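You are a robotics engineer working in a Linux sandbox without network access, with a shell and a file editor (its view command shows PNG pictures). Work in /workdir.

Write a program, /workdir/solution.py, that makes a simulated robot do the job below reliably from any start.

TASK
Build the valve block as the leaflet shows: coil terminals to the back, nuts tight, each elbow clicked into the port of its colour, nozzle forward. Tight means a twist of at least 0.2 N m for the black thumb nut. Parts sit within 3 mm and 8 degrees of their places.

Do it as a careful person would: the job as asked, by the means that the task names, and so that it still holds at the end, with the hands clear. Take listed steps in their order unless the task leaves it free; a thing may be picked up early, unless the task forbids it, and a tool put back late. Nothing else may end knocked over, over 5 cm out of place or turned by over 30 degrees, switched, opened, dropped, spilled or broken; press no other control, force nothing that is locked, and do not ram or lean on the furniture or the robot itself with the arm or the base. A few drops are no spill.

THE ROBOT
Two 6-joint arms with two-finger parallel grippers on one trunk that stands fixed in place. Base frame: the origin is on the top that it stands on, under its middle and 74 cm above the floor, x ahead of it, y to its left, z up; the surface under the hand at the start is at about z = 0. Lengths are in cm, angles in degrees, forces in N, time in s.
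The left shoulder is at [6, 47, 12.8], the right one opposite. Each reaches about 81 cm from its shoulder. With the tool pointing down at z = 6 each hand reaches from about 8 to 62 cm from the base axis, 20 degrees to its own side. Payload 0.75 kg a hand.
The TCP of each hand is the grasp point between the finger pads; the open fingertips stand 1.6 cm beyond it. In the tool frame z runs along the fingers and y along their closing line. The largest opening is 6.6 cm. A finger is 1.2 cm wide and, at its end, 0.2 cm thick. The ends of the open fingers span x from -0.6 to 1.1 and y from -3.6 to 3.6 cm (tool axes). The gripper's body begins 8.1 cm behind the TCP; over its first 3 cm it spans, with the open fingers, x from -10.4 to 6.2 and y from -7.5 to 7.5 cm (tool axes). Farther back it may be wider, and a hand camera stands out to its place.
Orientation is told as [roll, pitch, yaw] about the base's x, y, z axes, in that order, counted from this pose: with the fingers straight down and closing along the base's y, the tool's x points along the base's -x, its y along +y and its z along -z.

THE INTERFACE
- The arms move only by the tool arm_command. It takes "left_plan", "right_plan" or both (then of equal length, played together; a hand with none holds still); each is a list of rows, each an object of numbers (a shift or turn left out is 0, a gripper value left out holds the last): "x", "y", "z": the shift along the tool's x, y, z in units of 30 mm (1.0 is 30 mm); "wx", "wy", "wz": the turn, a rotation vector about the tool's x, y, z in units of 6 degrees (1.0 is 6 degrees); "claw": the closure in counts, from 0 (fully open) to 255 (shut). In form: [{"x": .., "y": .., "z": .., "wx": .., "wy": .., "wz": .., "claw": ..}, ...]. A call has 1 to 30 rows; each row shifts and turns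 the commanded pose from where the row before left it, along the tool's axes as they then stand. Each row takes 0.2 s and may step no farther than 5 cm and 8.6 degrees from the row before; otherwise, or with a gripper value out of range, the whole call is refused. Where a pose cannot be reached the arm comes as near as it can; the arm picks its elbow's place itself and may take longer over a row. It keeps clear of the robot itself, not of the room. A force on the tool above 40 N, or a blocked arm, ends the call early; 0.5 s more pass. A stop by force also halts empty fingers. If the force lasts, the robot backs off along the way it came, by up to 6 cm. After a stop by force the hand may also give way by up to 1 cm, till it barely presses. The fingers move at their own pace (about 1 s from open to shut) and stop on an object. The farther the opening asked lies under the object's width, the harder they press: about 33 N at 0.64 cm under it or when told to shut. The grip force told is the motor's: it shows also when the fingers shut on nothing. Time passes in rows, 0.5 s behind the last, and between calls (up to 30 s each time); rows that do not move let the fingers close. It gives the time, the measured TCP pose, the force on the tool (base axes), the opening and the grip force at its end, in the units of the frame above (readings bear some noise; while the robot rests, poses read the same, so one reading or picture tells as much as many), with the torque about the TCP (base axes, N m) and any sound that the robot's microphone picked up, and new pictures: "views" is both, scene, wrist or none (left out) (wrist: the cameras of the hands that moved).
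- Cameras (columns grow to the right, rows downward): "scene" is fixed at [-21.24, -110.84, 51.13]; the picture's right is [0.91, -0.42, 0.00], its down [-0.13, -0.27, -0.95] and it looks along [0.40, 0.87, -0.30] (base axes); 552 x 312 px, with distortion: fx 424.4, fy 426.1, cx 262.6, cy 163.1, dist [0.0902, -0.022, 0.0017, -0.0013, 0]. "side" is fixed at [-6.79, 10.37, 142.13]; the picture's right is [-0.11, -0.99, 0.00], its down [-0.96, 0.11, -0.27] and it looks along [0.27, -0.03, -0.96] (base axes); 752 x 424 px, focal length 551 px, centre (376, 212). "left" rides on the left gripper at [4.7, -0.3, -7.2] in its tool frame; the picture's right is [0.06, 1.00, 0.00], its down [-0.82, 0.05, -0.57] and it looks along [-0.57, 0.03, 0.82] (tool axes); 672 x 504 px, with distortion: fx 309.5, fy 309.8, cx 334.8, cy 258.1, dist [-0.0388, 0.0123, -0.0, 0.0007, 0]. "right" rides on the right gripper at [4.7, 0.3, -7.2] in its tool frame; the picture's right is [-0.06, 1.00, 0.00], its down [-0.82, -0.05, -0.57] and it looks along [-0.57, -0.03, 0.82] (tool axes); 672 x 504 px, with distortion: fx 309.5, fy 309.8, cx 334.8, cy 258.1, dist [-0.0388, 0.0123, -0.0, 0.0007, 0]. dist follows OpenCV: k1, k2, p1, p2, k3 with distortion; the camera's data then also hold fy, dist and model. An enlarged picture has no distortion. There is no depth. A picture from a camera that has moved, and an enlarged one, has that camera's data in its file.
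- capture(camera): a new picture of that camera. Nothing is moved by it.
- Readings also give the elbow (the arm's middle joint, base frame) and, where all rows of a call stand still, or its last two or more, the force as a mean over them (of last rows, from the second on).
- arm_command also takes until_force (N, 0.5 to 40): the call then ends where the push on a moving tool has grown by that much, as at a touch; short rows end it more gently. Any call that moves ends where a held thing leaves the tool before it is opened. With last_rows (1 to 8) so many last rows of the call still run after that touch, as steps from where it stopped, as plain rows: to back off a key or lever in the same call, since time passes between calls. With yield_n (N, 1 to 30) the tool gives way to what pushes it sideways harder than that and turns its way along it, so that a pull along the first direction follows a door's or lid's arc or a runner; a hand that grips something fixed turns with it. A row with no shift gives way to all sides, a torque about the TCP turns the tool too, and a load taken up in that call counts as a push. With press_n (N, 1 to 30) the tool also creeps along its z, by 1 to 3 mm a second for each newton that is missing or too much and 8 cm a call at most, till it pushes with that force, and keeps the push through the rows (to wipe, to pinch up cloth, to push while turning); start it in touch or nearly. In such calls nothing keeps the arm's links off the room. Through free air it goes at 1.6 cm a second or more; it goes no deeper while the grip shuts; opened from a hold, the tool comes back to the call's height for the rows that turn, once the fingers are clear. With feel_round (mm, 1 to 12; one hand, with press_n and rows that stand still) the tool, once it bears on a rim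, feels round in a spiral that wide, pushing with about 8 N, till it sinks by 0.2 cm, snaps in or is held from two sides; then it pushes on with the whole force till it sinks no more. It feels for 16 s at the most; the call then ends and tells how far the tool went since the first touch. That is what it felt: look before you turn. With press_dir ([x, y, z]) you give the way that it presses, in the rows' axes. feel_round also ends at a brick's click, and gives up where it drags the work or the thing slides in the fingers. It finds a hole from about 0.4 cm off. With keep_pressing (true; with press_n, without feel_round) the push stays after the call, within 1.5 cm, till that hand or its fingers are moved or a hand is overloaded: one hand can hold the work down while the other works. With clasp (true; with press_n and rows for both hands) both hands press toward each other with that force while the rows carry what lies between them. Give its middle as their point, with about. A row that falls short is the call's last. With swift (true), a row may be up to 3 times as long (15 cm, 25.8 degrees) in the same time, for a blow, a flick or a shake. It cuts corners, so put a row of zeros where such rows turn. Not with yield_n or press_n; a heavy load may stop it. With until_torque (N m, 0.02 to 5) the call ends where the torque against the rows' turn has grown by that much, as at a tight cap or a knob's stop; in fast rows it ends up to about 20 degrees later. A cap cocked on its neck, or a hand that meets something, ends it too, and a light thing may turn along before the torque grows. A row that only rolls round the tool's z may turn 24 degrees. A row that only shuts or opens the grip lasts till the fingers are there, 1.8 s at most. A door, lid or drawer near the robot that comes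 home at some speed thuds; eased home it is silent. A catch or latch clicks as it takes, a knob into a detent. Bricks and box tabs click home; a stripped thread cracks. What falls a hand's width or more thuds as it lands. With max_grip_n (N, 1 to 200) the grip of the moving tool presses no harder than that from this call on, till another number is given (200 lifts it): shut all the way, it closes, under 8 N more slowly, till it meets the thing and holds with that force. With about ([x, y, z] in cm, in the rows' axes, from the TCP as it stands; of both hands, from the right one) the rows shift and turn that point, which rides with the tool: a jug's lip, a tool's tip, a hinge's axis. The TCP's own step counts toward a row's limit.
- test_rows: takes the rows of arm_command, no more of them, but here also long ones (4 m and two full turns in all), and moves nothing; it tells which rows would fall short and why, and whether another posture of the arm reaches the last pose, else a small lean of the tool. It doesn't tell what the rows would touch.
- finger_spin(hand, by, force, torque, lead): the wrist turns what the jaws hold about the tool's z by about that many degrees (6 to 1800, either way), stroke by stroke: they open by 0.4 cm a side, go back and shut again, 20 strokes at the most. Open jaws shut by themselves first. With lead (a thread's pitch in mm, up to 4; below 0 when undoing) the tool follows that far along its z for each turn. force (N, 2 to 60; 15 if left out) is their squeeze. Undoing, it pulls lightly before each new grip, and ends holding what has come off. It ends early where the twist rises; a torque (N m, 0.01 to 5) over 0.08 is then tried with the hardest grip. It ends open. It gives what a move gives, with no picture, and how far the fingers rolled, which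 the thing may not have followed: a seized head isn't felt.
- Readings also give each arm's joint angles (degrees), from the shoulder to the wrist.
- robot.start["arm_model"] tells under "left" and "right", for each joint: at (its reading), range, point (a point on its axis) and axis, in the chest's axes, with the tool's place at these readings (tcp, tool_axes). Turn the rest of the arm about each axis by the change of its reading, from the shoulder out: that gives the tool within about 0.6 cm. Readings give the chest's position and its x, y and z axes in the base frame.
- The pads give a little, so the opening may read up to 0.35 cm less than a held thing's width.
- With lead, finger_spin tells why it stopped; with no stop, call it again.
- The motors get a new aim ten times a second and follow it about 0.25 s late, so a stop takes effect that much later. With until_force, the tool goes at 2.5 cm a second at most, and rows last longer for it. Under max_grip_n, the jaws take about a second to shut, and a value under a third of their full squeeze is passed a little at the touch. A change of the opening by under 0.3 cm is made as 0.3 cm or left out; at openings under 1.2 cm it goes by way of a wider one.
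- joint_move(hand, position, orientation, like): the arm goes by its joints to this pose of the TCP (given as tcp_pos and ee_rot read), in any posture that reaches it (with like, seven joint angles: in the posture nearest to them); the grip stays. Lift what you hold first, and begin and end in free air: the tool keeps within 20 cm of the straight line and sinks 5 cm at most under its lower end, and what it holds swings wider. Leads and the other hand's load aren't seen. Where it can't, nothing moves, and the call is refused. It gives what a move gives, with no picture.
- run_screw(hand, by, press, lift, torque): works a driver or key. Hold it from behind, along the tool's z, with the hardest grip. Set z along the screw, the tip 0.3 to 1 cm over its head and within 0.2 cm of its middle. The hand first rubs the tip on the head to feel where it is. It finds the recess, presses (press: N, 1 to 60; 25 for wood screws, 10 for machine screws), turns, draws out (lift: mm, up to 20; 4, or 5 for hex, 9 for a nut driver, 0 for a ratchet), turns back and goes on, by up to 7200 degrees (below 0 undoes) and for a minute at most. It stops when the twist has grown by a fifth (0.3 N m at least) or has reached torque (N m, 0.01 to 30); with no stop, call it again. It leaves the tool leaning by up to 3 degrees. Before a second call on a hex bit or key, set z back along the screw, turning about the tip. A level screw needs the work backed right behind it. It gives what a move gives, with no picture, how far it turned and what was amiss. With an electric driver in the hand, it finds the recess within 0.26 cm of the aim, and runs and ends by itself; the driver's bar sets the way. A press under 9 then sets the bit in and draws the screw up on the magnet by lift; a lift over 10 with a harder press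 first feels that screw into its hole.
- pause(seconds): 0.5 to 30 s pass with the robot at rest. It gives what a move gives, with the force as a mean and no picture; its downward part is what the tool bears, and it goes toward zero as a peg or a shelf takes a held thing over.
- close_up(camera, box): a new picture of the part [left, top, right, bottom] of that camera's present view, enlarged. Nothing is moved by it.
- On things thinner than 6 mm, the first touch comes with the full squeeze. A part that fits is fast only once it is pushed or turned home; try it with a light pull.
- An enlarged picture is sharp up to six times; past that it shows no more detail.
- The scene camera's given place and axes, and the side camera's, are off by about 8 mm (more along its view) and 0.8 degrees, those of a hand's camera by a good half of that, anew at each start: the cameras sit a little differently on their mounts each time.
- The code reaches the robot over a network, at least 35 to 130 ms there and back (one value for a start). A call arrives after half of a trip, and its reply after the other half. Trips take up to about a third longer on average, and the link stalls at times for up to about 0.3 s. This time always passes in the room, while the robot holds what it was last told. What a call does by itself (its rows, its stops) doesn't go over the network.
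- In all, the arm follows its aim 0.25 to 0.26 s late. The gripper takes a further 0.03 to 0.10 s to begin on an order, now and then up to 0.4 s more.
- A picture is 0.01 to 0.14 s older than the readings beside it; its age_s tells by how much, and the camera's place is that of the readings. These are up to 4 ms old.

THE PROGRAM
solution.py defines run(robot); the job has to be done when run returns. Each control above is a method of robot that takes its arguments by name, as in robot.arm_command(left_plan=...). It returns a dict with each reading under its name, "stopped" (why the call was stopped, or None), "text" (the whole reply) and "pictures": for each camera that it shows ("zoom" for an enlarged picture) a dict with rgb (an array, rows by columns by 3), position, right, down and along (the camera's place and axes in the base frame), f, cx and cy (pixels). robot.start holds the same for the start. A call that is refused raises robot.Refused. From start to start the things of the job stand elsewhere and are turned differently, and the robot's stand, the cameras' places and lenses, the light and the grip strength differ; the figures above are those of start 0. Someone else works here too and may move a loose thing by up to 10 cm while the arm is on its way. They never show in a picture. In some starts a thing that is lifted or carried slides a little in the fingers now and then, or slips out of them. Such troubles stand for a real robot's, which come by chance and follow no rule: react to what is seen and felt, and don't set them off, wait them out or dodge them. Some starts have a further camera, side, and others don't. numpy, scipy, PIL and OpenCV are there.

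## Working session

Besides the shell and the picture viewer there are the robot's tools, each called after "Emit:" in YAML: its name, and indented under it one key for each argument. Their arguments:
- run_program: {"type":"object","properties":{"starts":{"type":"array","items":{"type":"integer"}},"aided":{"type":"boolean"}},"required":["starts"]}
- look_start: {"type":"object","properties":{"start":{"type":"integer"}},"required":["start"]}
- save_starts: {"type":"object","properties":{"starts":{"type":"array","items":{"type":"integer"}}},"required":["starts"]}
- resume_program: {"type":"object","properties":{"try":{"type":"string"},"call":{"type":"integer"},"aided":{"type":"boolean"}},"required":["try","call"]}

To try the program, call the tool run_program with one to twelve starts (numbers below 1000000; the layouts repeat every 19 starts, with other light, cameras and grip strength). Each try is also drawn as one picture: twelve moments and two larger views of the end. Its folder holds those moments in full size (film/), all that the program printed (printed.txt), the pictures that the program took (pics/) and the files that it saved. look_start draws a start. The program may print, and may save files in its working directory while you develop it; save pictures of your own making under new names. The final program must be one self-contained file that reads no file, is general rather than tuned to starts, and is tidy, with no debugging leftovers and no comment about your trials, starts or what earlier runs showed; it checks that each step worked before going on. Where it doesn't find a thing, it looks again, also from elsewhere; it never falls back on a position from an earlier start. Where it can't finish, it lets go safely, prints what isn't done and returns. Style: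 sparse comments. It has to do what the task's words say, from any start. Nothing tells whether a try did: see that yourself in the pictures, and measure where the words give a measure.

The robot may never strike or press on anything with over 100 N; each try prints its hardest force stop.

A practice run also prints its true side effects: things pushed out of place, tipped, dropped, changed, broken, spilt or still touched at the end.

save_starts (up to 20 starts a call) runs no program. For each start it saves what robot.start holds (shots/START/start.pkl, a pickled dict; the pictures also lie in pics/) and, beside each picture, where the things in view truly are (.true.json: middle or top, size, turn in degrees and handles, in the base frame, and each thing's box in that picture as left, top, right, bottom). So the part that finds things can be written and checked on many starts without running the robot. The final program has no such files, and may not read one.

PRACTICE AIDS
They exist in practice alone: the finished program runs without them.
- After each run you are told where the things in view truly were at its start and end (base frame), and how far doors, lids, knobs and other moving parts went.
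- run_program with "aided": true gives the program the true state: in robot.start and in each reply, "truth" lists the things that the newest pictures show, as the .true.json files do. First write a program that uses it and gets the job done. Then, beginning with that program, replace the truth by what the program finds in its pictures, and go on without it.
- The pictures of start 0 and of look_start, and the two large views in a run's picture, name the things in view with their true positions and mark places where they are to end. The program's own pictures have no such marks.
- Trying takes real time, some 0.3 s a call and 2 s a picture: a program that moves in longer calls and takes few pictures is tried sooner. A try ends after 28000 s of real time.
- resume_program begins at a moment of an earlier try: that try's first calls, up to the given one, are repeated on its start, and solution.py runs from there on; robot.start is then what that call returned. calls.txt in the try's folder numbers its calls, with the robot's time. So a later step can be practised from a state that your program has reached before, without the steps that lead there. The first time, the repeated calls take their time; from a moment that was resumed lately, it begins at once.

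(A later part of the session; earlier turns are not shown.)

```bash
cd /workdir/dev; cat d_arm.py d2_ground.py
```

```text
# ---------------------------------------------------------------- the arms

class Arm:
    """One arm. Its pose is the true one: the readings corrected by what its camera has seen."""

    WAIST = -75.5, 63  # farther round, the arm would meet its own foot
    SLACK = np.array([0.3, 0.55, 0.4, 0.2, 0.25, 0.35])
    STIFFNESS = np.array([5, 5, 3, 1, 1, 1])  # N m a degree
    DOUBT = np.array([1, 0.4, 0.4, 2.5, 2.5, 2.5, 0.2, 0.2, 0.35, 0.35, 0.5, 0.5, 0.5, 0.5, 1.5, 0.4, 0.2, 0.1, 0.1, 0.2])

    def __init__(self, robot, side):
        self.robot, self.side, self.sign = robot, side, 1 if side == 'left' else -1
        self.chain = Chain(robot.start['arm_model'][side], robot.start['chest position'])
        self.limits = self.chain.limits + (5.0, -5.0)
        self.limits[0] = sorted(np.multiply(self.WAIST, self.sign))
        self.errors, self.lag = np.zeros(20), np.zeros(6)
        self.sightings, self.trail, self.load, self.tip = [], [], None, np.eye(4)
        self.take(robot.start)
        picture = robot.start['pictures'][side]
        self.told_mount = inv(self.chain.fk(self.q)) @ camera_pose(picture)
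        self.focal, self.size = picture['f'], np.array(picture['rgb'].shape[1::-1])

    def take(self, reply):
        R = Rotation.from_euler('xyz', reply[self.side + '_ee_rot'], degrees=True).as_matrix() @ DOWN
        self.q = self.chain.ik(frame(reply[self.side + '_tcp_pos'], R))[0]
        self.opening, self.reply = reply[self.side + '_opening'], reply
        self.force, self.torque = np.array(reply[self.side + '_force']), reply[self.side + '_moment'][2]

    def bias(self, q):
        elbow, wrist, _ = self.chain.points(q)
        out = rz(q[..., 0])[..., 0]
        levers = [((wrist - p) * out).sum(-1)[..., None] / 30 for p in (self.chain.shoulder, elbow)]
        return self.errors[:6] + sum(k * lever * u for k, lever, u in zip(self.errors[6:8], levers, np.eye(6)[1:]))

    @property
    def stand(self):
        return frame(self.chain.shoulder) @ twist(self.errors[14:]) @ frame(-self.chain.shoulder)

    @property
    def mount(self):
        return inv(self.tip) @ self.told_mount @ twist(self.errors[8:14])

    @property
    def pose(self):
        return self.locate(self.q)

    def locate(self, q):
        return self.stand @ self.chain.fk(q + self.bias(q)) @ self.tip

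    def joints(self, T):
        q, margin = self.chain.ik(inv(self.stand) @ T @ inv(self.tip))
        return q - self.bias(q), margin

    def strain(self, T):
        """What it costs the arm to take these poses; infinite where it can't."""
        q, margin = self.joints(T)
        room = np.minimum(q - self.limits[:, 0], self.limits[:, 1] - q).min(-1)
        cost = np.maximum(2.5 - margin, 0) + np.maximum(5 - room, 0) / 8 + np.maximum(35 - q[..., 4], 0) / 10
        cost += np.maximum(22 - norm((self.chain.points(q)[1] - self.chain.shoulder)[..., :2]), 0) / 2
        return np.where((margin > 0.5) & (room > 0) & (q[..., 4] > 15), cost + np.abs(q[..., 5]) / 200, np.inf)

    def calibrate(self, block, free):
        """Fits the joints' and the mount's errors, and the block's place if it is free, to the sightings."""
        home = self.chain.ik(tool(self.chain.shoulder + (35, 0, -5)))[0]  # here the tip is where it is read

        def misfit(x):
            self.errors = x[:20]
            place = block @ twist([x[20], x[21], 0, 0, 0, x[22]])
            cameras = self.locate(np.array([s[0] for s in self.sightings])) @ self.mount
            rows = np.ravel([w @ offset(place, C @ seen) for C, (_, seen, w) in zip(cameras, self.sightings)])
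            return np.r_[rows / (1 + (rows / 3) ** 2) ** 0.3, x[:20] / self.DOUBT, x[20:] * (0.2 if free else 1e3),
                         (self.locate(home) - self.chain.fk(home))[:3, 3] / 0.3]

        x = least_squares(misfit, np.r_[self.errors, 0, 0, 0], x_scale='jac', max_nfev=30).x
        misfit(x)
        return block @ twist([x[20], x[21], 0, 0, 0, x[22]])

    def sight_fingers(self, views):
        for view in views:
            view.pose, view.screens = self.mount, []
        fit = Fit(views, Shape(fingers(views[0].opening)), np.eye(4), [0.4] * 6, 0.6)
        if fit.score > 0.5:
            self.tip = self.tip @ frame(fit.pose[:3, 3])
        for view in views:
            self.register(view)

    def look(self, point=None, zoom=1.0):
        """A picture from the hand's camera, enlarged round a point if one is given."""
        if zoom <= 1:
            picture = self.robot.capture(camera=self.side)['pictures'][self.side]
        else:
            p, half = at(inv(self.pose @ self.mount), point), self.size / 2 / zoom
            middle = np.clip(p[:2] / p[2] * self.focal + self.size / 2, half, self.size - half)
            window = np.r_[middle - half, middle + half].round(1).tolist()
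            picture = self.robot.close_up(camera=self.side, box=window)['pictures']['zoom']
        view = View(picture)
        self.q = view.q = self.chain.ik(view.pose @ inv(self.told_mount))[0]
        view.arm, view.opening = self, self.opening
        return self.register(view)

    def register(self, view):
        view.hand = self.locate(view.q)
        view.pose = view.hand @ self.mount
        view.screens = [(view.hand, solid) for solid in fingers(view.opening) + finger_roots(view.opening)]
        return view

    def rows(self, path):
        poses = self.chain.fk(np.vstack([self.q + self.lag, path]))
        return [dict(zip(('x', 'y', 'z', 'wx', 'wy', 'wz'), (offset(A, B) / [3, 3, 3, 6, 6, 6]).tolist()))
                for A, B in zip(poses, poses[1:])]

    def play(self, path, opening=None, pressing=False, **options):
        """Runs through joint angles, a row each. The motors' aim stays beyond a touch only while pressing."""
        for i in range(0, len(path), 30):
            part = path[i:i + 30]
            rows = self.rows(part)
            if opening is not None:
                rows[0]['claw'] = float(np.clip(255 * (1 - opening / WIDE), 0, 255))
            self.take(self.robot.arm_command(**{self.side + '_plan': rows}, **options))
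            self.behind = part[-1] - self.q
            stopped = self.reply['stopped']
            self.lag = self.behind if pressing and not stopped else np.clip(self.behind, -self.SLACK, self.SLACK)
            if stopped:
                self.lag = np.zeros(6)
                return False
        return True

    def grip(self, opening):
        self.take(self.robot.arm_command(**{self.side + '_plan': [{'claw': 255 * max(1 - opening / WIDE, 0.0)}]}))

    @property
    def holding(self):
        squeezing = self.reply[self.side + '_grip_force'] > 5
        return self.load is not None and self.opening > 0.6 * self.load.width and squeezing

    def check_grip(self):
        if not self.holding:
            raise Trouble('the %s slipped out of the fingers' % self.load.kind.name)

    def release(self):
        self.grip(self.load.width + 0.4)
        self.load = None
        self.move(self.pose @ BACK)

    def roll(self, angle, step, **options):
        """Turns the hand about its own axis; false if that was stopped."""
        n = int(abs(angle) / step) + 1
        self.take(self.robot.arm_command(**{self.side + '_plan': [{'wz': float(angle / n / 6)}] * n}, **options))
        self.lag[5] = np.sign(angle) * self.SLACK[5]
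        if self.reply['stopped']:
            self.lag = np.zeros(6)
        return not self.reply['stopped']

    def wrist_step(self, point, shift):
        """The turns of the wrist joints, which have the least friction, that shift a point in x, y and yaw."""
        J = np.array([drift(self.pose, T, point) for T in self.locate(self.q + 0.01 * np.eye(6)[3:])]) / 0.01
        return np.r_[0, 0, 0, np.linalg.solve(J @ J.T + 0.003 * np.eye(3), J @ shift)]

    @property
    def levers(self):
        """How far the tool shifts for a degree of each joint."""
        return (self.chain.fk(self.q + 0.01 * np.eye(6)) - self.chain.fk(self.q))[:, :3, 3] / 0.01

    @property
    def give(self):
        """How far the aim has to go down for a newton more."""
        return 0.3 * np.sum(self.levers[:, 2] ** 2 / self.STIFFNESS)

    def push(self, force):
        """Sets the motors' aim so that the tool presses down with this force, and hardly sideways."""
        d = np.degrees(self.levers / 100) @ ((self.force - (0, 0, force)) * (0.5, 0.5, 0.9)) / self.STIFFNESS
        return self.play(self.q + self.lag + np.linspace(0, 1, 4)[1:, None] * d, pressing=True)

    def nudge(self, goal, point, down):
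        """Lowers the aim and steers a point of the tool over its place."""
        d = self.joints(raised(self.pose, -down))[0] - self.q + self.wrist_step(point, 0.7 * drift(self.pose, goal, point))
        if abs(d[5]) > 0.05 and np.sign(d[5]) * self.lag[5] < 0.2:
            self.lag[5] += 0.3 * np.sign(d[5])
        return self.play(self.q + self.lag + np.linspace(0, 1, 4)[1:, None] * d, pressing=True)

    def stir(self, point, radius, yaw):
        """Rubs a point of the tool round in a spiral, out and back, and rocks the tool about the upright."""
        t = np.linspace(0, 1, 25)[1:]
        shifts = np.sin(np.pi * t)[:, None] * np.c_[radius * rz(1080 * t)[:, :2, 0], yaw * np.sin(8 * np.pi * t)]
        return self.play(self.q + self.lag + [self.wrist_step(point, shift) for shift in shifts], pressing=True)

    def timed(self, path, speed=1.0):
        """The joint angles of a path at even times, starting and ending gently."""
        poses = self.chain.fk(path)
        steps = [offset(A, B) for A, B in zip(poses, poses[1:])]
        rows = np.r_[0, np.cumsum([max(norm(d[:3]) / 4, norm(d[3:]) / 7.5, 1e-6) for d in steps])]
        t = np.linspace(0, 1, int(1.6 * rows[-1] / speed) + 3)[1:]
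        return np.stack([np.interp((3 - 2 * t) * t * t * rows[-1], rows, q) for q in path.T], 1)

    def straight(self, A, B):
        return self.joints(np.array([between(A, B, t) for t in np.linspace(0, 1, 7)]))[0]

    def follow(self, legs, speed=1.0, **options):
        path = np.vstack([self.timed(leg, speed) for leg in legs] + [legs[-1][-1]])
        drive = np.clip(np.diff(np.vstack([self.q, path]), axis=0) * 1e3, -1, 1)
        for i in range(1, len(drive)):
            drive[i] += drive[i - 1] * (1 - np.abs(drive[i]))
        return self.play(path + drive * self.SLACK, **options)

    def move(self, goal, speed=0.6, **options):
        return self.follow([self.straight(self.pose, goal)], speed, **options)

    def within_reach(self, T):
        inward = np.r_[self.chain.shoulder[:2] - T[:2, 3], 0]
        options = frame(np.arange(30)[:, None] * inward / norm(inward)) @ T
        return options[np.argmax(self.joints(options)[1] > 0.7)] if self.joints(T)[1] < 0.4 else T

    def route(self, goal, ground, opening, then=()):
        """A way up, across and down, as low as the ground allows; None if the robot itself is in the way."""
        wide, load = max(self.opening, opening or 0), self.load and at(self.load.hold, self.load.kind.points)
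        for height in np.arange(min(self.pose[2, 3], goal[2, 3]), 36, 1.5):
            up, over = (self.within_reach(raised(T, max(height - T[2, 3], 0))) for T in (self.pose, goal))
            across = np.linspace(self.joints(up)[0], self.joints(over)[0], 50)
            if ground.free(self.locate(across), wide, load).all():
                legs = [self.straight(self.pose, up), across, self.straight(over, goal)]
                path = np.vstack([across[::7], legs[2][-1]] + [self.joints(T)[0] for T in then])
                if 'would fall short:' not in self.robot.test_rows(**{self.side + '_plan': self.rows(path)})['text']:
                    return [leg for leg in legs if np.ptp(leg, axis=0).max() > 0.3] or [across]
                return None

    def travel(self, goal, ground, opening=None, then=()):
        """Goes to a pose, if it can, and if it can go on from there to the poses in `then`."""
        for _ in range(2):
            legs = self.route(goal, ground, opening, then)
            if legs is None:
                return False
            if not self.follow(legs, opening=opening):
                break
            miss = offset(self.pose, goal)
            if norm(miss[:3]) < 1.5 and norm(miss[3:]) < 5:
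                return True
        raise Trouble('the %s arm did not get to its pose' % self.side)

    def settle(self, goal, across=0.06, up=0.15, turned=0.7, tries=6, point=(0, 0, 0)):
        """Brings a point of the tool to its place with the fewest joints, each driven past its friction."""
        scale = np.array([across, across, up, turned, turned, turned])
        tip = frame(point)

        def error(T):
            return np.r_[(goal @ tip - T @ tip)[:3, 3], rotvec(goal[:3, :3] @ T[:3, :3].T)] / scale

        for _ in range(tries):
            now = error(self.pose)
            if norm(now[:2]) < 1 and np.abs(now[2:]).max() < 1 or norm(self.force) > 12:
                return
            J = np.array([now - error(T) for T in self.locate(self.q + 0.01 * np.eye(6))]).T / 0.01
            choices = []
            for used in np.array(list(itertools.product((1, 0), repeat=6))[:-1]):
                d = np.linalg.lstsq(J * used, now, rcond=None)[0] * used
                choices.append((np.sum((J @ d - now) ** 2) + 0.01 * np.sum((J * used) ** 2), d))
            d = min(choices, key=lambda choice: choice[0])[1]
            d /= max(np.abs(d).sum() / 4, 1)
            self.play(np.tile(self.q + np.where(d != 0, d + np.sign(d) * self.SLACK, 0.6 * self.lag), (2, 1)))


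class Ground:
    """How high things stand over the bench, on grids that widen them by a tight, a fair and a roomy margin."""

    CELL, CORNER, SIZE, MARGINS = 0.125, np.array([-25, -75]), (880, 1200), (0.05, 0.45, 1.2)

    def __init__(self, obstacles, floor=0.0):
        self.maps = [np.full(self.SIZE, floor, np.float32) for _ in self.MARGINS]
        for outline, top in sorted(obstacles, key=lambda obstacle: obstacle[1]):
            rim = [self.cells(outline)[:, ::-1].astype(np.int32)]
            for heights, margin in zip(self.maps, self.MARGINS):
                cv2.fillPoly(heights, rim, max(float(top), floor))
                cv2.polylines(heights, rim, True, max(float(top), floor), int(2 * margin / self.CELL) + 1)

    @classmethod
    def cells(cls, P):
        return np.clip((P[..., :2] - cls.CORNER) / cls.CELL + 0.5, 0, np.array(cls.SIZE) - 1).astype(int)

    def height(self, level, P):
        i = self.cells(P)
        return self.maps[level][i[..., 0], i[..., 1]]

    def gap(self, level, poses, P):
        """The least height of the points over the ground, in each of the poses."""
        P = P @ np.swapaxes(poses[:, :3, :3], 1, 2) + poses[:, None, :3, 3]
        return (P[..., 2] - self.height(level, P)).min(1)

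    def free(self, poses, opening, load=None):
        """In which poses the hand has the room that it needs on its way."""
        points = np.vstack(hand_points(opening) + (() if load is None else (load,)))
        return self.gap(2, poses, points) > 0.8

    def cramp(self, poses, opening):
        """What it costs the hand to work in these poses; infinite where it would touch something."""
        tips, body = hand_points(opening)
        tight, fair, roomy = (self.gap(level, poses, tips) for level in range(3))
        near, far = (self.gap(level, poses, body) for level in (1, 2))
        cost = np.clip(0.25 - tight, 0, 1) * 4 + 1.5 * (fair < -0.1) + 0.5 * (roomy < -0.1) + np.clip(2 - far, 0, 2)
        return np.where((tight > -0.05) & (near > 0.5), cost, np.inf)


def outlines(T, solids):
    placed = [at(T, solid.points) for solid in solids]
    return [(cv2.convexHull(np.float32(P[:, :2]))[:, 0], P[:, 2].max()) for P in placed]
```

```bash
cd /workdir/dev; cat f_bench.py g_plan.py spy.py
```

```text
class Thing:
    def __init__(self, kind, pose, score=1.0, guesses=(), sure=False):
        self.kind, self.pose, self.score, self.guesses, self.sure = kind, pose, score, list(guesses), sure

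    @property
    def middle(self):
        return at(self.pose, self.kind.middle)

    def covers(self, point):
        rim = cv2.convexHull(np.float32(at(self.pose, self.kind.points)[:, :2]))
        return cv2.pointPolygonTest(rim, (float(point[0]), float(point[1])), True) > -0.3


class Bench:
    """What stands where: the fixed things, the loose parts and the parts that are built in."""

    def __init__(self, shoulders):
        self.shoulders, self.block, self.loose, self.built, self.tumbled = shoulders, None, [], [], False

    def find_block(self, rings):
        for four in itertools.combinations(sorted(rings, key=lambda ring: -ring[1][1]), 4):
            colours, P = zip(*four)
            steps = np.diff(P, axis=0)
            if len(set(colours)) == 4 and np.abs(norm(steps) - 4).max() < 0.6 and np.ptp(steps, axis=0).max() < 0.5:
                R = rz(heading(steps.sum(0)) + 90)
                self.block = frame(np.mean(P, 0) - R @ (PORT_X, 0, TOP), R)
                self.ports, self.shape = colours, block_shape(colours)

    def sight_block(self, view):
        """Notes how the block lies before the camera, for the arm's calibration."""
        rings = find_rings(view)
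        if self.block is None:
            return self.find_block(rings)
        ports = {colour: (PORT_X, y, TOP) for colour, y in zip(self.ports, ROW) if colour != 'yellow'}
        rings = [(ports[c], view.pixels(p)) for c, p in rings if c in ports and norm(at(self.block, ports[c]) - p) < 5]
        if len(rings) > 1:
            (P, uv), spread = zip(*rings), np.array([3, 3, 1, 2, 2, 5])
            pose = self.block @ twist(least_squares(
                lambda d: np.r_[(view.pixels(at(self.block @ twist(d), P)) - uv).ravel(), d / spread], np.zeros(6)).x)
            fit = Fit([view], self.shape, pose, spread, 0.5, pose)
            if fit.score > 0.4:
                sureness = weighting(fit.info[:6, :6] / 4, [0.03] * 3 + [0.1] * 3)
                view.arm.sightings.append((view.q, inv(view.pose) @ fit.pose, sureness))

    def chart(self, views):
        """Finds the leaflet and the racks. Whatever else hides a wide piece of the mat counts as a box."""
        self.fixed = [(self.block, BLOCK_BULK + POSTS + self.shape.solids), (np.eye(4), MAST)]
        self.fixed += [(frame(p * (1, 1, 0)), FEET) for p in self.shoulders]
        for view in views:
            view.label()
        bare = share(views, 'mat', 0) > 0.05
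        self.fixed.append((find_tent(bare, self.block), TENT))
        self.boxes, self.racks = [], []
        free = self.ground().height(1, GRID) < 0.5
        disc = cv2.getStructuringElement(cv2.MORPH_ELLIPSE, (33, 33))
        hidden = cv2.dilate(cv2.morphologyEx(np.uint8(~bare & free), cv2.MORPH_OPEN, disc), np.ones((9, 9)))
        within = (np.abs(GRID - self.block[:2, 3]) < (34, 56)).all(-1) & (GRID[..., 0] > -8)
        self.mat, self.hidden = free & within & (hidden == 0), hidden.copy()
        hidden[:int((12 - CORNER[0]) / CELL)] = 0
        rims = cv2.findContours(hidden, cv2.RETR_EXTERNAL, cv2.CHAIN_APPROX_SIMPLE)[0]
        self.boxes = [(CORNER + CELL * rim[:, 0, ::-1], 10) for rim in rims]
        self.screen(views)
        fits = [[Fit(nearest(views, rack.middle), shape, rack.pose, [0.5, 0.5, 0.1, 0.1, 0.1, 3], 0.6)
                 for shape in (ELBOW_RACK, PLUNGER_RACK)] for rack in self.search(views, [RACK], [])[:2]]
        fits.sort(key=lambda pair: pair[1].score - pair[0].score)
        self.racks = [pair[i].pose for i, pair in enumerate(fits)]

    def ground(self, without=None, floor=0.0):
        groups = self.fixed + [(T, RACK_BULK) for T in self.racks]
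        groups += [(thing.pose, thing.kind.shape.solids) for thing in self.loose + self.built if thing is not without]
        return Ground(self.boxes + [outline for group in groups for outline in outlines(*group)], floor)

    def screen(self, views):
        groups = self.fixed + [(thing.pose, thing.kind.shape.solids) for thing in self.built]
        for view in views:
            view.label([(T, solid) for T, solids in groups for solid in solids])
            for z in (0, 3, 6, 9):
                back = np.linalg.inv(view.homography((*CORNER, z), CELL))
                view.labels[cv2.warpPerspective(self.hidden, back, view.size, flags=EXACT, borderValue=int(z == 0)) > 0] = 0

    def bare(self, ground, spot, radius):
        disc = loop((*spot, 0), np.linspace(0, radius, 5).repeat(16), 80)
        cells = np.int32((disc[:, :2] - CORNER) / CELL)
        return ground.height(0, disc).max() == 0 and self.mat[tuple(cells.T)].all()

    def place(self, x, y, z, depth, yaw=0, final=True, **options):
        return Place(self.block @ frame((x, y, z), rz(yaw)), (self.shape, self.block), depth, final=final, **options)

    def seats(self, kind):
        if kind is PLUNGER:
            return [self.place(TUBE_X, y, TOP + 1.4, 1.3, drop=1.3) for y in ROW]
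        if kind is COIL:
            return [self.place(TUBE_X, y, TOP + 0.4, 2.3, drop=0.4) for y in ROW]
        if kind is BAR:
            return [self.place(TUBE_X, 0, 5.9, 2.5, drop=0.1, lean=25)]
        if kind is NUT:
            return [self.place(TUBE_X, y, NUT_START, 1, drop=0.7, lean=35) for y in STUDS]
        return [self.place(*self.port(kind), 1.4)]

    def vacancies(self, kind):
        taken = [thing.pose[:2, 3] for thing in self.built if thing.kind is kind]
        return [seat for seat in self.seats(kind) if all(norm(seat.pose[:2, 3] - p) > 1 for p in taken)]

    def port(self, kind):
        return PORT_X, ROW[self.ports.index(kind.name.split()[0])], TOP

    def holes(self, kind):
        """Where an elbow can stand: in its rack or, if the arms share no other place, loosely in another port."""
        holes = [Place(frame(hole, rz(yaw)), (ELBOW_RACK, rack), 1.3, cost=2)
                 for rack in self.racks[:1] for hole in at(rack, HOLES) for yaw in range(0, 360, 30)]
        return holes + [self.place(PORT_X, y, TOP + 0.4, 1, yaw, False, cost=12) for y, colour in zip(ROW, self.ports)
                        if kind is not ELBOWS[colour] for yaw in (-60, -30, 0, 30, 60)]

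    def search(self, views, kinds, known, region=True):
        """The things of these kinds that the pictures show, the surest first."""
        found = []
        for kind, look in [(kind, look) for kind in kinds for look in kind.looks[:1 + self.tumbled]]:
            evidence = share(views, look.patches[-1][1], look.height) * (self.mat & region)
            sharp, blunt = (cv2.GaussianBlur(evidence, (0, 0), k * look.spread / CELL) for k in (1, 3))
            spots = [spot for spot in peaks(sharp - blunt, 0.05, look.radius)
                     if not any(thing.covers(spot) for thing in known)]
            for spot in spots[:2 * kind.count + 4]:
                options = match(look, spot, views, look.rests, 0.6 + look.spread * 0.6)
                for hole in at(self.racks[0], HOLES) if kind in ELBOWS.values() and self.racks else ():
                    if norm(hole[:2] - spot) < 2.5:
                        options += match(look, hole[:2], views, [(frame((0, 0, hole[2])), 0)], 0.4)
                if options:
                    options.sort(key=lambda option: -option[0])
                    found.append(Thing(kind, options[0][1], options[0][0], options))
        kept = []
        for thing in sorted(found, key=lambda thing: -thing.score):
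            rivals = [other for other in known + kept if other.covers(thing.middle)]
            if not rivals and thing.score > 0.45:
                kept.append(thing)
            elif rivals and rivals[0].kind is thing.kind:
                rivals[0].guesses = sorted(rivals[0].guesses + thing.guesses, key=lambda guess: -guess[0])
        return kept

    def update(self, views, centre=(0, 0), radius=200):
        """Brings the loose parts round a point up to date with the pictures."""
        self.screen(views)
        for view in views:
            racks = view.silhouette([(T, solid) for T in self.racks for solid in RACK_BULK])
            view.labels[racks & among(view.labels, 'dark wood')] = LABELS.index('mat')
        region = norm(GRID - centre[:2]) < radius + 2
        known = [thing for thing in self.loose if norm(thing.middle[:2] - centre[:2]) > radius
                 or not any(view.read(view.labels, at(thing.pose, thing.kind.points)).all() for view in views)]
        for kinds in [BAR], [COIL, NUT, *ELBOWS.values()], [PLUNGER]:
            known += self.search(views, kinds, known, region)
        self.loose = known


# ---------------------------------------------------------------- choosing grasps

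class Place:
    """A pose to let go of a part in. It lies `depth` down a hole or pin of the fixture, and then falls by `drop`."""

    def __init__(self, pose, fixture=None, depth=0.0, drop=0.0, lean=52, cost=0.0, final=False, near=False):
        self.pose, self.fixture, self.depth, self.drop = pose, fixture, depth, drop
        self.lean, self.cost, self.final, self.near = lean, cost, final, near


def column(things, name):
    return np.array([getattr(thing, name) for thing in things])


class Plan:
    """The cheapest way for a part to one of its seats, put down for new grasps where that helps."""

    def __init__(self, arms, bench, thing):
        self.arms, self.bench, self.thing, self.kind = arms, bench, thing, thing.kind
        self.ground, self.seats = bench.ground(thing), bench.vacancies(thing.kind)
        self.firm = [grasp for grasp in self.kind.grasps if grasp.lifts]
        self.consider(self.seats, self.firm)
        if self.cost > 7:
            self.consider(self.seats + self.stops(), self.firm)
        if self.cost > 25:
            self.consider(self.places + list(self.shifts() if self.kind is BAR else ()), self.firm + list(self.slanting()))

    def slanting(self):
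        """Grasps for a part that lies awkwardly: they lean sideways, and stay high enough to clear the mat."""
        for grasp, slant in itertools.product(self.kind.grasps, (0, 6, -6, 12, -12)):
            H = self.thing.pose @ grasp.hand @ frame(PAD, rx(slant)) @ frame(-PAD)
            lift = max(0.05 - at(H, hand_points(grasp.width + 1)[0])[:, 2].min(), 0) if H[2, 2] < -0.6 else np.inf
            if lift < 0.45:
                cost = grasp.cost + abs(slant) / 3 + 5 * lift + 4 * grasp.lifts
                yield Grasp(self.kind, inv(self.thing.pose) @ raised(H, lift), grasp.width, cost, grasp.lifts, False)

    def shifts(self):
        """Places that the part can be dragged to, straight over bare mat."""
        start, middle = self.thing.pose, frame(self.thing.middle)
        for dx, dy, yaw in itertools.product(range(-8, 9, 4), range(-8, 9, 4), range(-40, 41, 20)):
            end = frame((dx, dy, 0)) @ middle @ frame(R=rz(yaw)) @ inv(middle) @ start
            if self.clear([between(start, end, t) for t in (0.2, 0.4, 0.6, 0.8)], 1) and self.clear([end], 2):
                yield Place(end, cost=4 + norm([dx, dy, yaw / 5]) / 4, near=True)

    def clear(self, poses, level):
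        rim = np.vstack([self.kind.points, along(self.kind.points, 1)[0]])
        return all(self.ground.height(level, at(T, rim)).max() == 0 for T in poses)

    def costs(self, places, grasps):
        """For each arm, place, twin pose of the part and grasp: what it costs to work there."""
        hands = (column(places, 'pose')[:, None] @ self.kind.twins)[:, :, None] @ column(grasps, 'hand')
        leans, finals, near, depths = (column(places, name)[:, None, None] for name in ('lean', 'final', 'near', 'depth'))
        unturned = np.arange(len(self.kind.twins))[:, None] == 0
        tilt = np.degrees(np.arccos(np.clip(-hands[..., 2, 2], -1, 1)))
        allowed = (tilt < leans) & np.where(column(grasps, 'lifts'), column(grasps, 'square') | (depths == 0), near & unturned)
        openings = np.broadcast_to(column(grasps, 'width') + np.where(finals, 0.4, 1.0), tilt.shape)
        costs = np.full((len(self.arms),) + tilt.shape, np.inf)
        for opening in np.unique(openings[allowed]):
            chosen = allowed & (openings == opening)
            H = hands[chosen]
            cost = np.array([np.max([arm.strain(T) for T in (H, H @ BACK, raised(H, 2))], 0) for arm in self.arms])
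            for i in np.array_split(np.flatnonzero(np.isfinite(cost).any(0)), len(H) // 2000 + 1):
                cost[:, i] += np.maximum(self.ground.cramp(H[i], opening), self.ground.cramp(H[i] @ BACK, opening))
            costs[:, chosen] = cost + (tilt[chosen] / 25) ** 2
        return costs + finals * (1 + hands[..., 0, 0])

    def consider(self, places, grasps):
        takes = self.costs([Place(self.thing.pose, near=True)], grasps)[:, 0]
        firm, finals = column(grasps, 'square'), column(places, 'final')
        useful = firm | np.isfinite(takes).any((0, 1))
        self.places, self.choices = places, list(itertools.compress(grasps, useful))
        table = self.costs(places, self.choices).min(2) + column(self.choices, 'cost')
        self.values = np.where(finals, column(places, 'cost'), np.inf)
        for _ in range(4):
            onward = (table + self.values[:, None]).min(1, keepdims=True)
            self.values = np.where(finals, 0, (table + onward)[..., firm[useful]].min((0, 2))) + column(places, 'cost')
        self.totals = takes[..., useful] + onward

    @property
    def cost(self):
        return self.totals.min()

    def stops(self, drop=0.0):
        """Bare spots of the mat, and holes, where the part can be put down on its way."""
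        kind, spots = self.kind, []
        rests = [(rest, odd) for look in kind.looks[:1 + self.bench.tumbled] for rest, odd in look.rests[:3]]
        for spot in sorted(itertools.product(range(14, 46, 2), range(-36, 37, 2)), key=lambda p: abs(p[1])):
            if all(norm(np.subtract(spot, other)) > 7 for other in spots) and self.bench.bare(self.ground, spot, 3.5):
                spots.append(spot)
        stops = [Place(frame((*spot, drop), rz(yaw)) @ rest, drop=drop, cost=4 + 40 * odd)
                 for spot in spots for rest, odd in rests for yaw in range(0, 360 // len(kind.twins) if rest[2, 2] > 0.9 else 360, 30)]
        stops = [stop for stop in stops if self.clear([stop.pose], 2)]
        if kind in ELBOWS.values():
            others = [thing.middle for thing in self.bench.loose + self.bench.built if thing is not self.thing]
            stops += [place for place in self.bench.holes(kind)
                      if all(norm(place.pose[:2, 3] - other[:2]) > 2.5 for other in others)]
        return stops

    def grasps(self):
        """The best grasps, in turn: the arm, the part's twin pose and the grasp."""
        totals = self.totals.copy()
        for _ in range(12):
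            a, t, g = best = np.unravel_index(np.argmin(totals), totals.shape)
            if np.isfinite(totals[best]):
                totals[best] = np.inf
                yield self.arms[a], self.thing.pose @ self.kind.twins[t], self.choices[g]
        raise Trouble('no grasp brings the %s to its seat' % self.kind.name)

    def destinations(self, arm, seats=True):
        """The best places for the part as it lies in the hand, in turn, and its pose at each."""
        for drop in None, 0, 0.6:
            if drop is not None:
                self.consider(self.seats + self.stops(drop), self.firm)
            costs = self.costs(self.places, [arm.load])[self.arms.index(arm), ..., 0] + self.values[:, None].clip(max=99)
            costs[column(self.places, 'final') & (not seats)] = np.inf
            for _ in range(8):
                i, t = best = np.unravel_index(np.argmin(costs), costs.shape)
                if np.isfinite(costs[best]):
                    costs[best] = np.inf
                    yield self.places[i], self.places[i].pose @ self.kind.twins[t]
        raise Trouble('there is nowhere to put the %s' % self.kind.name)


import pickle as _pk, sys as _sys, traceback as _tb, os as _os, json as _js, time as _tm
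np.set_printoptions(precision=2, suppress=True, linewidth=200)
_OPT = _js.load(open('/workdir/dev/opt.json')) if _os.path.exists('/workdir/dev/opt.json') else {}
_EV = []
class Spy:
    def __init__(s, robot):
        s.robot, s.start, s.Refused, s.n, s.k = robot, robot.start, robot.Refused, 0, 0
        s.f = open('spy.txt', 'w'); s.p = open('views.pkl', 'wb')
        global SPY; SPY = s
    def __getattr__(s, name):
        def call(**k):
            r = getattr(s.robot, name)(**k); s.n += 1
            fr = [f.name for f in _tb.extract_stack()[:-1] if f.filename.endswith('solution.py')][3:]
            h = 'left' if 'left_plan' in k else 'right' if 'right_plan' in k else k.get('hand')
            o = {a: (len(b) if a.endswith('plan') else b) for a, b in k.items() if a != 'box'}
            extra = [l for l in r['text'].split('\n') if l and not l.startswith(('t:', 'left_', 'right_', 'chest', 'stops so')) and 'joints allow' not in l]
            print(s.n, r.get('t'), '>'.join(fr), name, o, *([r[h + x] for x in ('_tcp_pos', '_ee_rot', '_force', '_opening')] if h and h + '_force' in r else []), ' | '.join(extra)[:600] if h else '', file=s.f, flush=True)
            return r
        return call
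def note(*a):
    if a[0] in ('TROUBLE', 'STUCK', 'gone', 'NOT DONE'): _EV.append('%d %s' % (SPY.n, a[0] if a[0] in ('STUCK', 'gone') else ' '.join(map(str, a[a[0] == 'TROUBLE':]))[:44].replace('the ', '')))
    print('   #', SPY.n, *[round(float(x), 2) if isinstance(x, (float, np.floating)) else x for x in a], file=SPY.f, flush=True)
def show(v, *pairs):
    _pk.dump(dict(n=SPY.n, fits=[T for _, T in pairs]), SPY.p)
    im = np.ascontiguousarray(v.raw).copy()
    for (shape, T), col in zip(pairs, [(255, 0, 255), (255, 255, 0), (0, 255, 255)]):
        P = at(T, shape.edges(at(inv(T), v.eye))[0])
        for u in v.pixels(P[v.shows(P)]): cv2.circle(im, tuple(np.round(u * 16).astype(int).tolist()), 12, col, -1, cv2.LINE_AA, 4)
    cv2.imwrite('v%03d.jpg' % SPY.n, im[..., ::-1])
_KINDS = {k.name: k for k in [PLUNGER, COIL, BAR, NUT, RACK, *ELBOWS.values()]}
class _P(_pk.Pickler):
    def persistent_id(s, o):
        if isinstance(o, Spy): return 'robot'
        if isinstance(o, Kind): return o.name
        if isinstance(o, type) and globals().get(o.__name__) is o: return '.' + o.__name__
        if isinstance(o, (Ground, Plan, Exception)): return 'ground'
        if isinstance(o, dict) and 'left_tcp_pos' in o: return 'reply'
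class _U(_pk.Unpickler):
    def persistent_load(s, i):
        return SPY if i == 'robot' else None if i in ('ground', 'reply') else globals()[i[1:]] if i[0] == '.' else _KINDS[i]
def checkpoint(job, tag):
    note('=== checkpoint', tag)
    _P(open('cp%d.pkl' % SPY.n, 'wb')).dump((job, SPY.start))if 0 else _P(open('cp%d.pkl' % SPY.n, 'wb')).dump(job)
    SPY.k += 1
    if SPY.k > _OPT.get('steps', 999): raise SystemError('enough')
def resumed(robot):
    if 'resume' not in _OPT: return None
    job = _U(open(_OPT['resume'], 'rb')).load(); SPY.n = int(_OPT['resume'].split('cp')[-1][:-4])
    job.ground = job.bench.ground(floor=3); job.tried = [t for t in job.tried if len(t) == 2]; job.tight = getattr(job, 'tight', 0); job.trouble = None
    for a in job.arms: a.reply = robot.start; a.trail = getattr(a, 'trail', [])
    job.bench.tumbled = getattr(job.bench, 'tumbled', False)
    for t in job.bench.loose: t.sure = getattr(t, 'sure', False)
    return job
_look = Arm.look
def look(self, *a, **k):
    v = _look(self, *a, **k)
    _pk.dump(dict(n=SPY.n, side=self.side, q=v.q, opening=v.opening, jpg=cv2.imencode('.png', v.raw)[1], f=v.f, centre=v.centre, pose=v.pose, hand=v.hand), SPY.p); SPY.p.flush()
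    return v
Arm.look = look
_run = run
def run(robot):
    try: _run(Spy(robot))
    except SystemError as e: print('halted at', SPY.n, e)
    finally: print(SPY.n, 'calls;', len(_EV), 'events:', '; '.join(_EV[:5] + _EV[5:][-1:]))
_follow = Arm.follow
def follow(self, legs, *a, **k):
    q, lag = self.q.copy(), self.lag.copy(); r = _follow(self, legs, *a, **k)
    d = legs[-1][-1] - legs[-1][-2]
    print(_js.dumps([self.side, *[np.round(v, 3).tolist() for v in (q, lag, legs[-1][-1], d, self.q)], len(legs), self.load is not None, a]), file=open('moves.txt', 'a'))
    return r
Arm.follow = follow
_play = Arm.play
def play(self, *a, **k):
    r = _play(self, *a, **k)
    if r: print(_js.dumps([self.side, self.q.round(3).tolist(), self.behind.round(3).tolist(), self.reply[self.side + '_force'], self.reply[self.side + '_moment'], self.load is not None]), file=open('forces.txt', 'a'))
    return r
Arm.play = play
```

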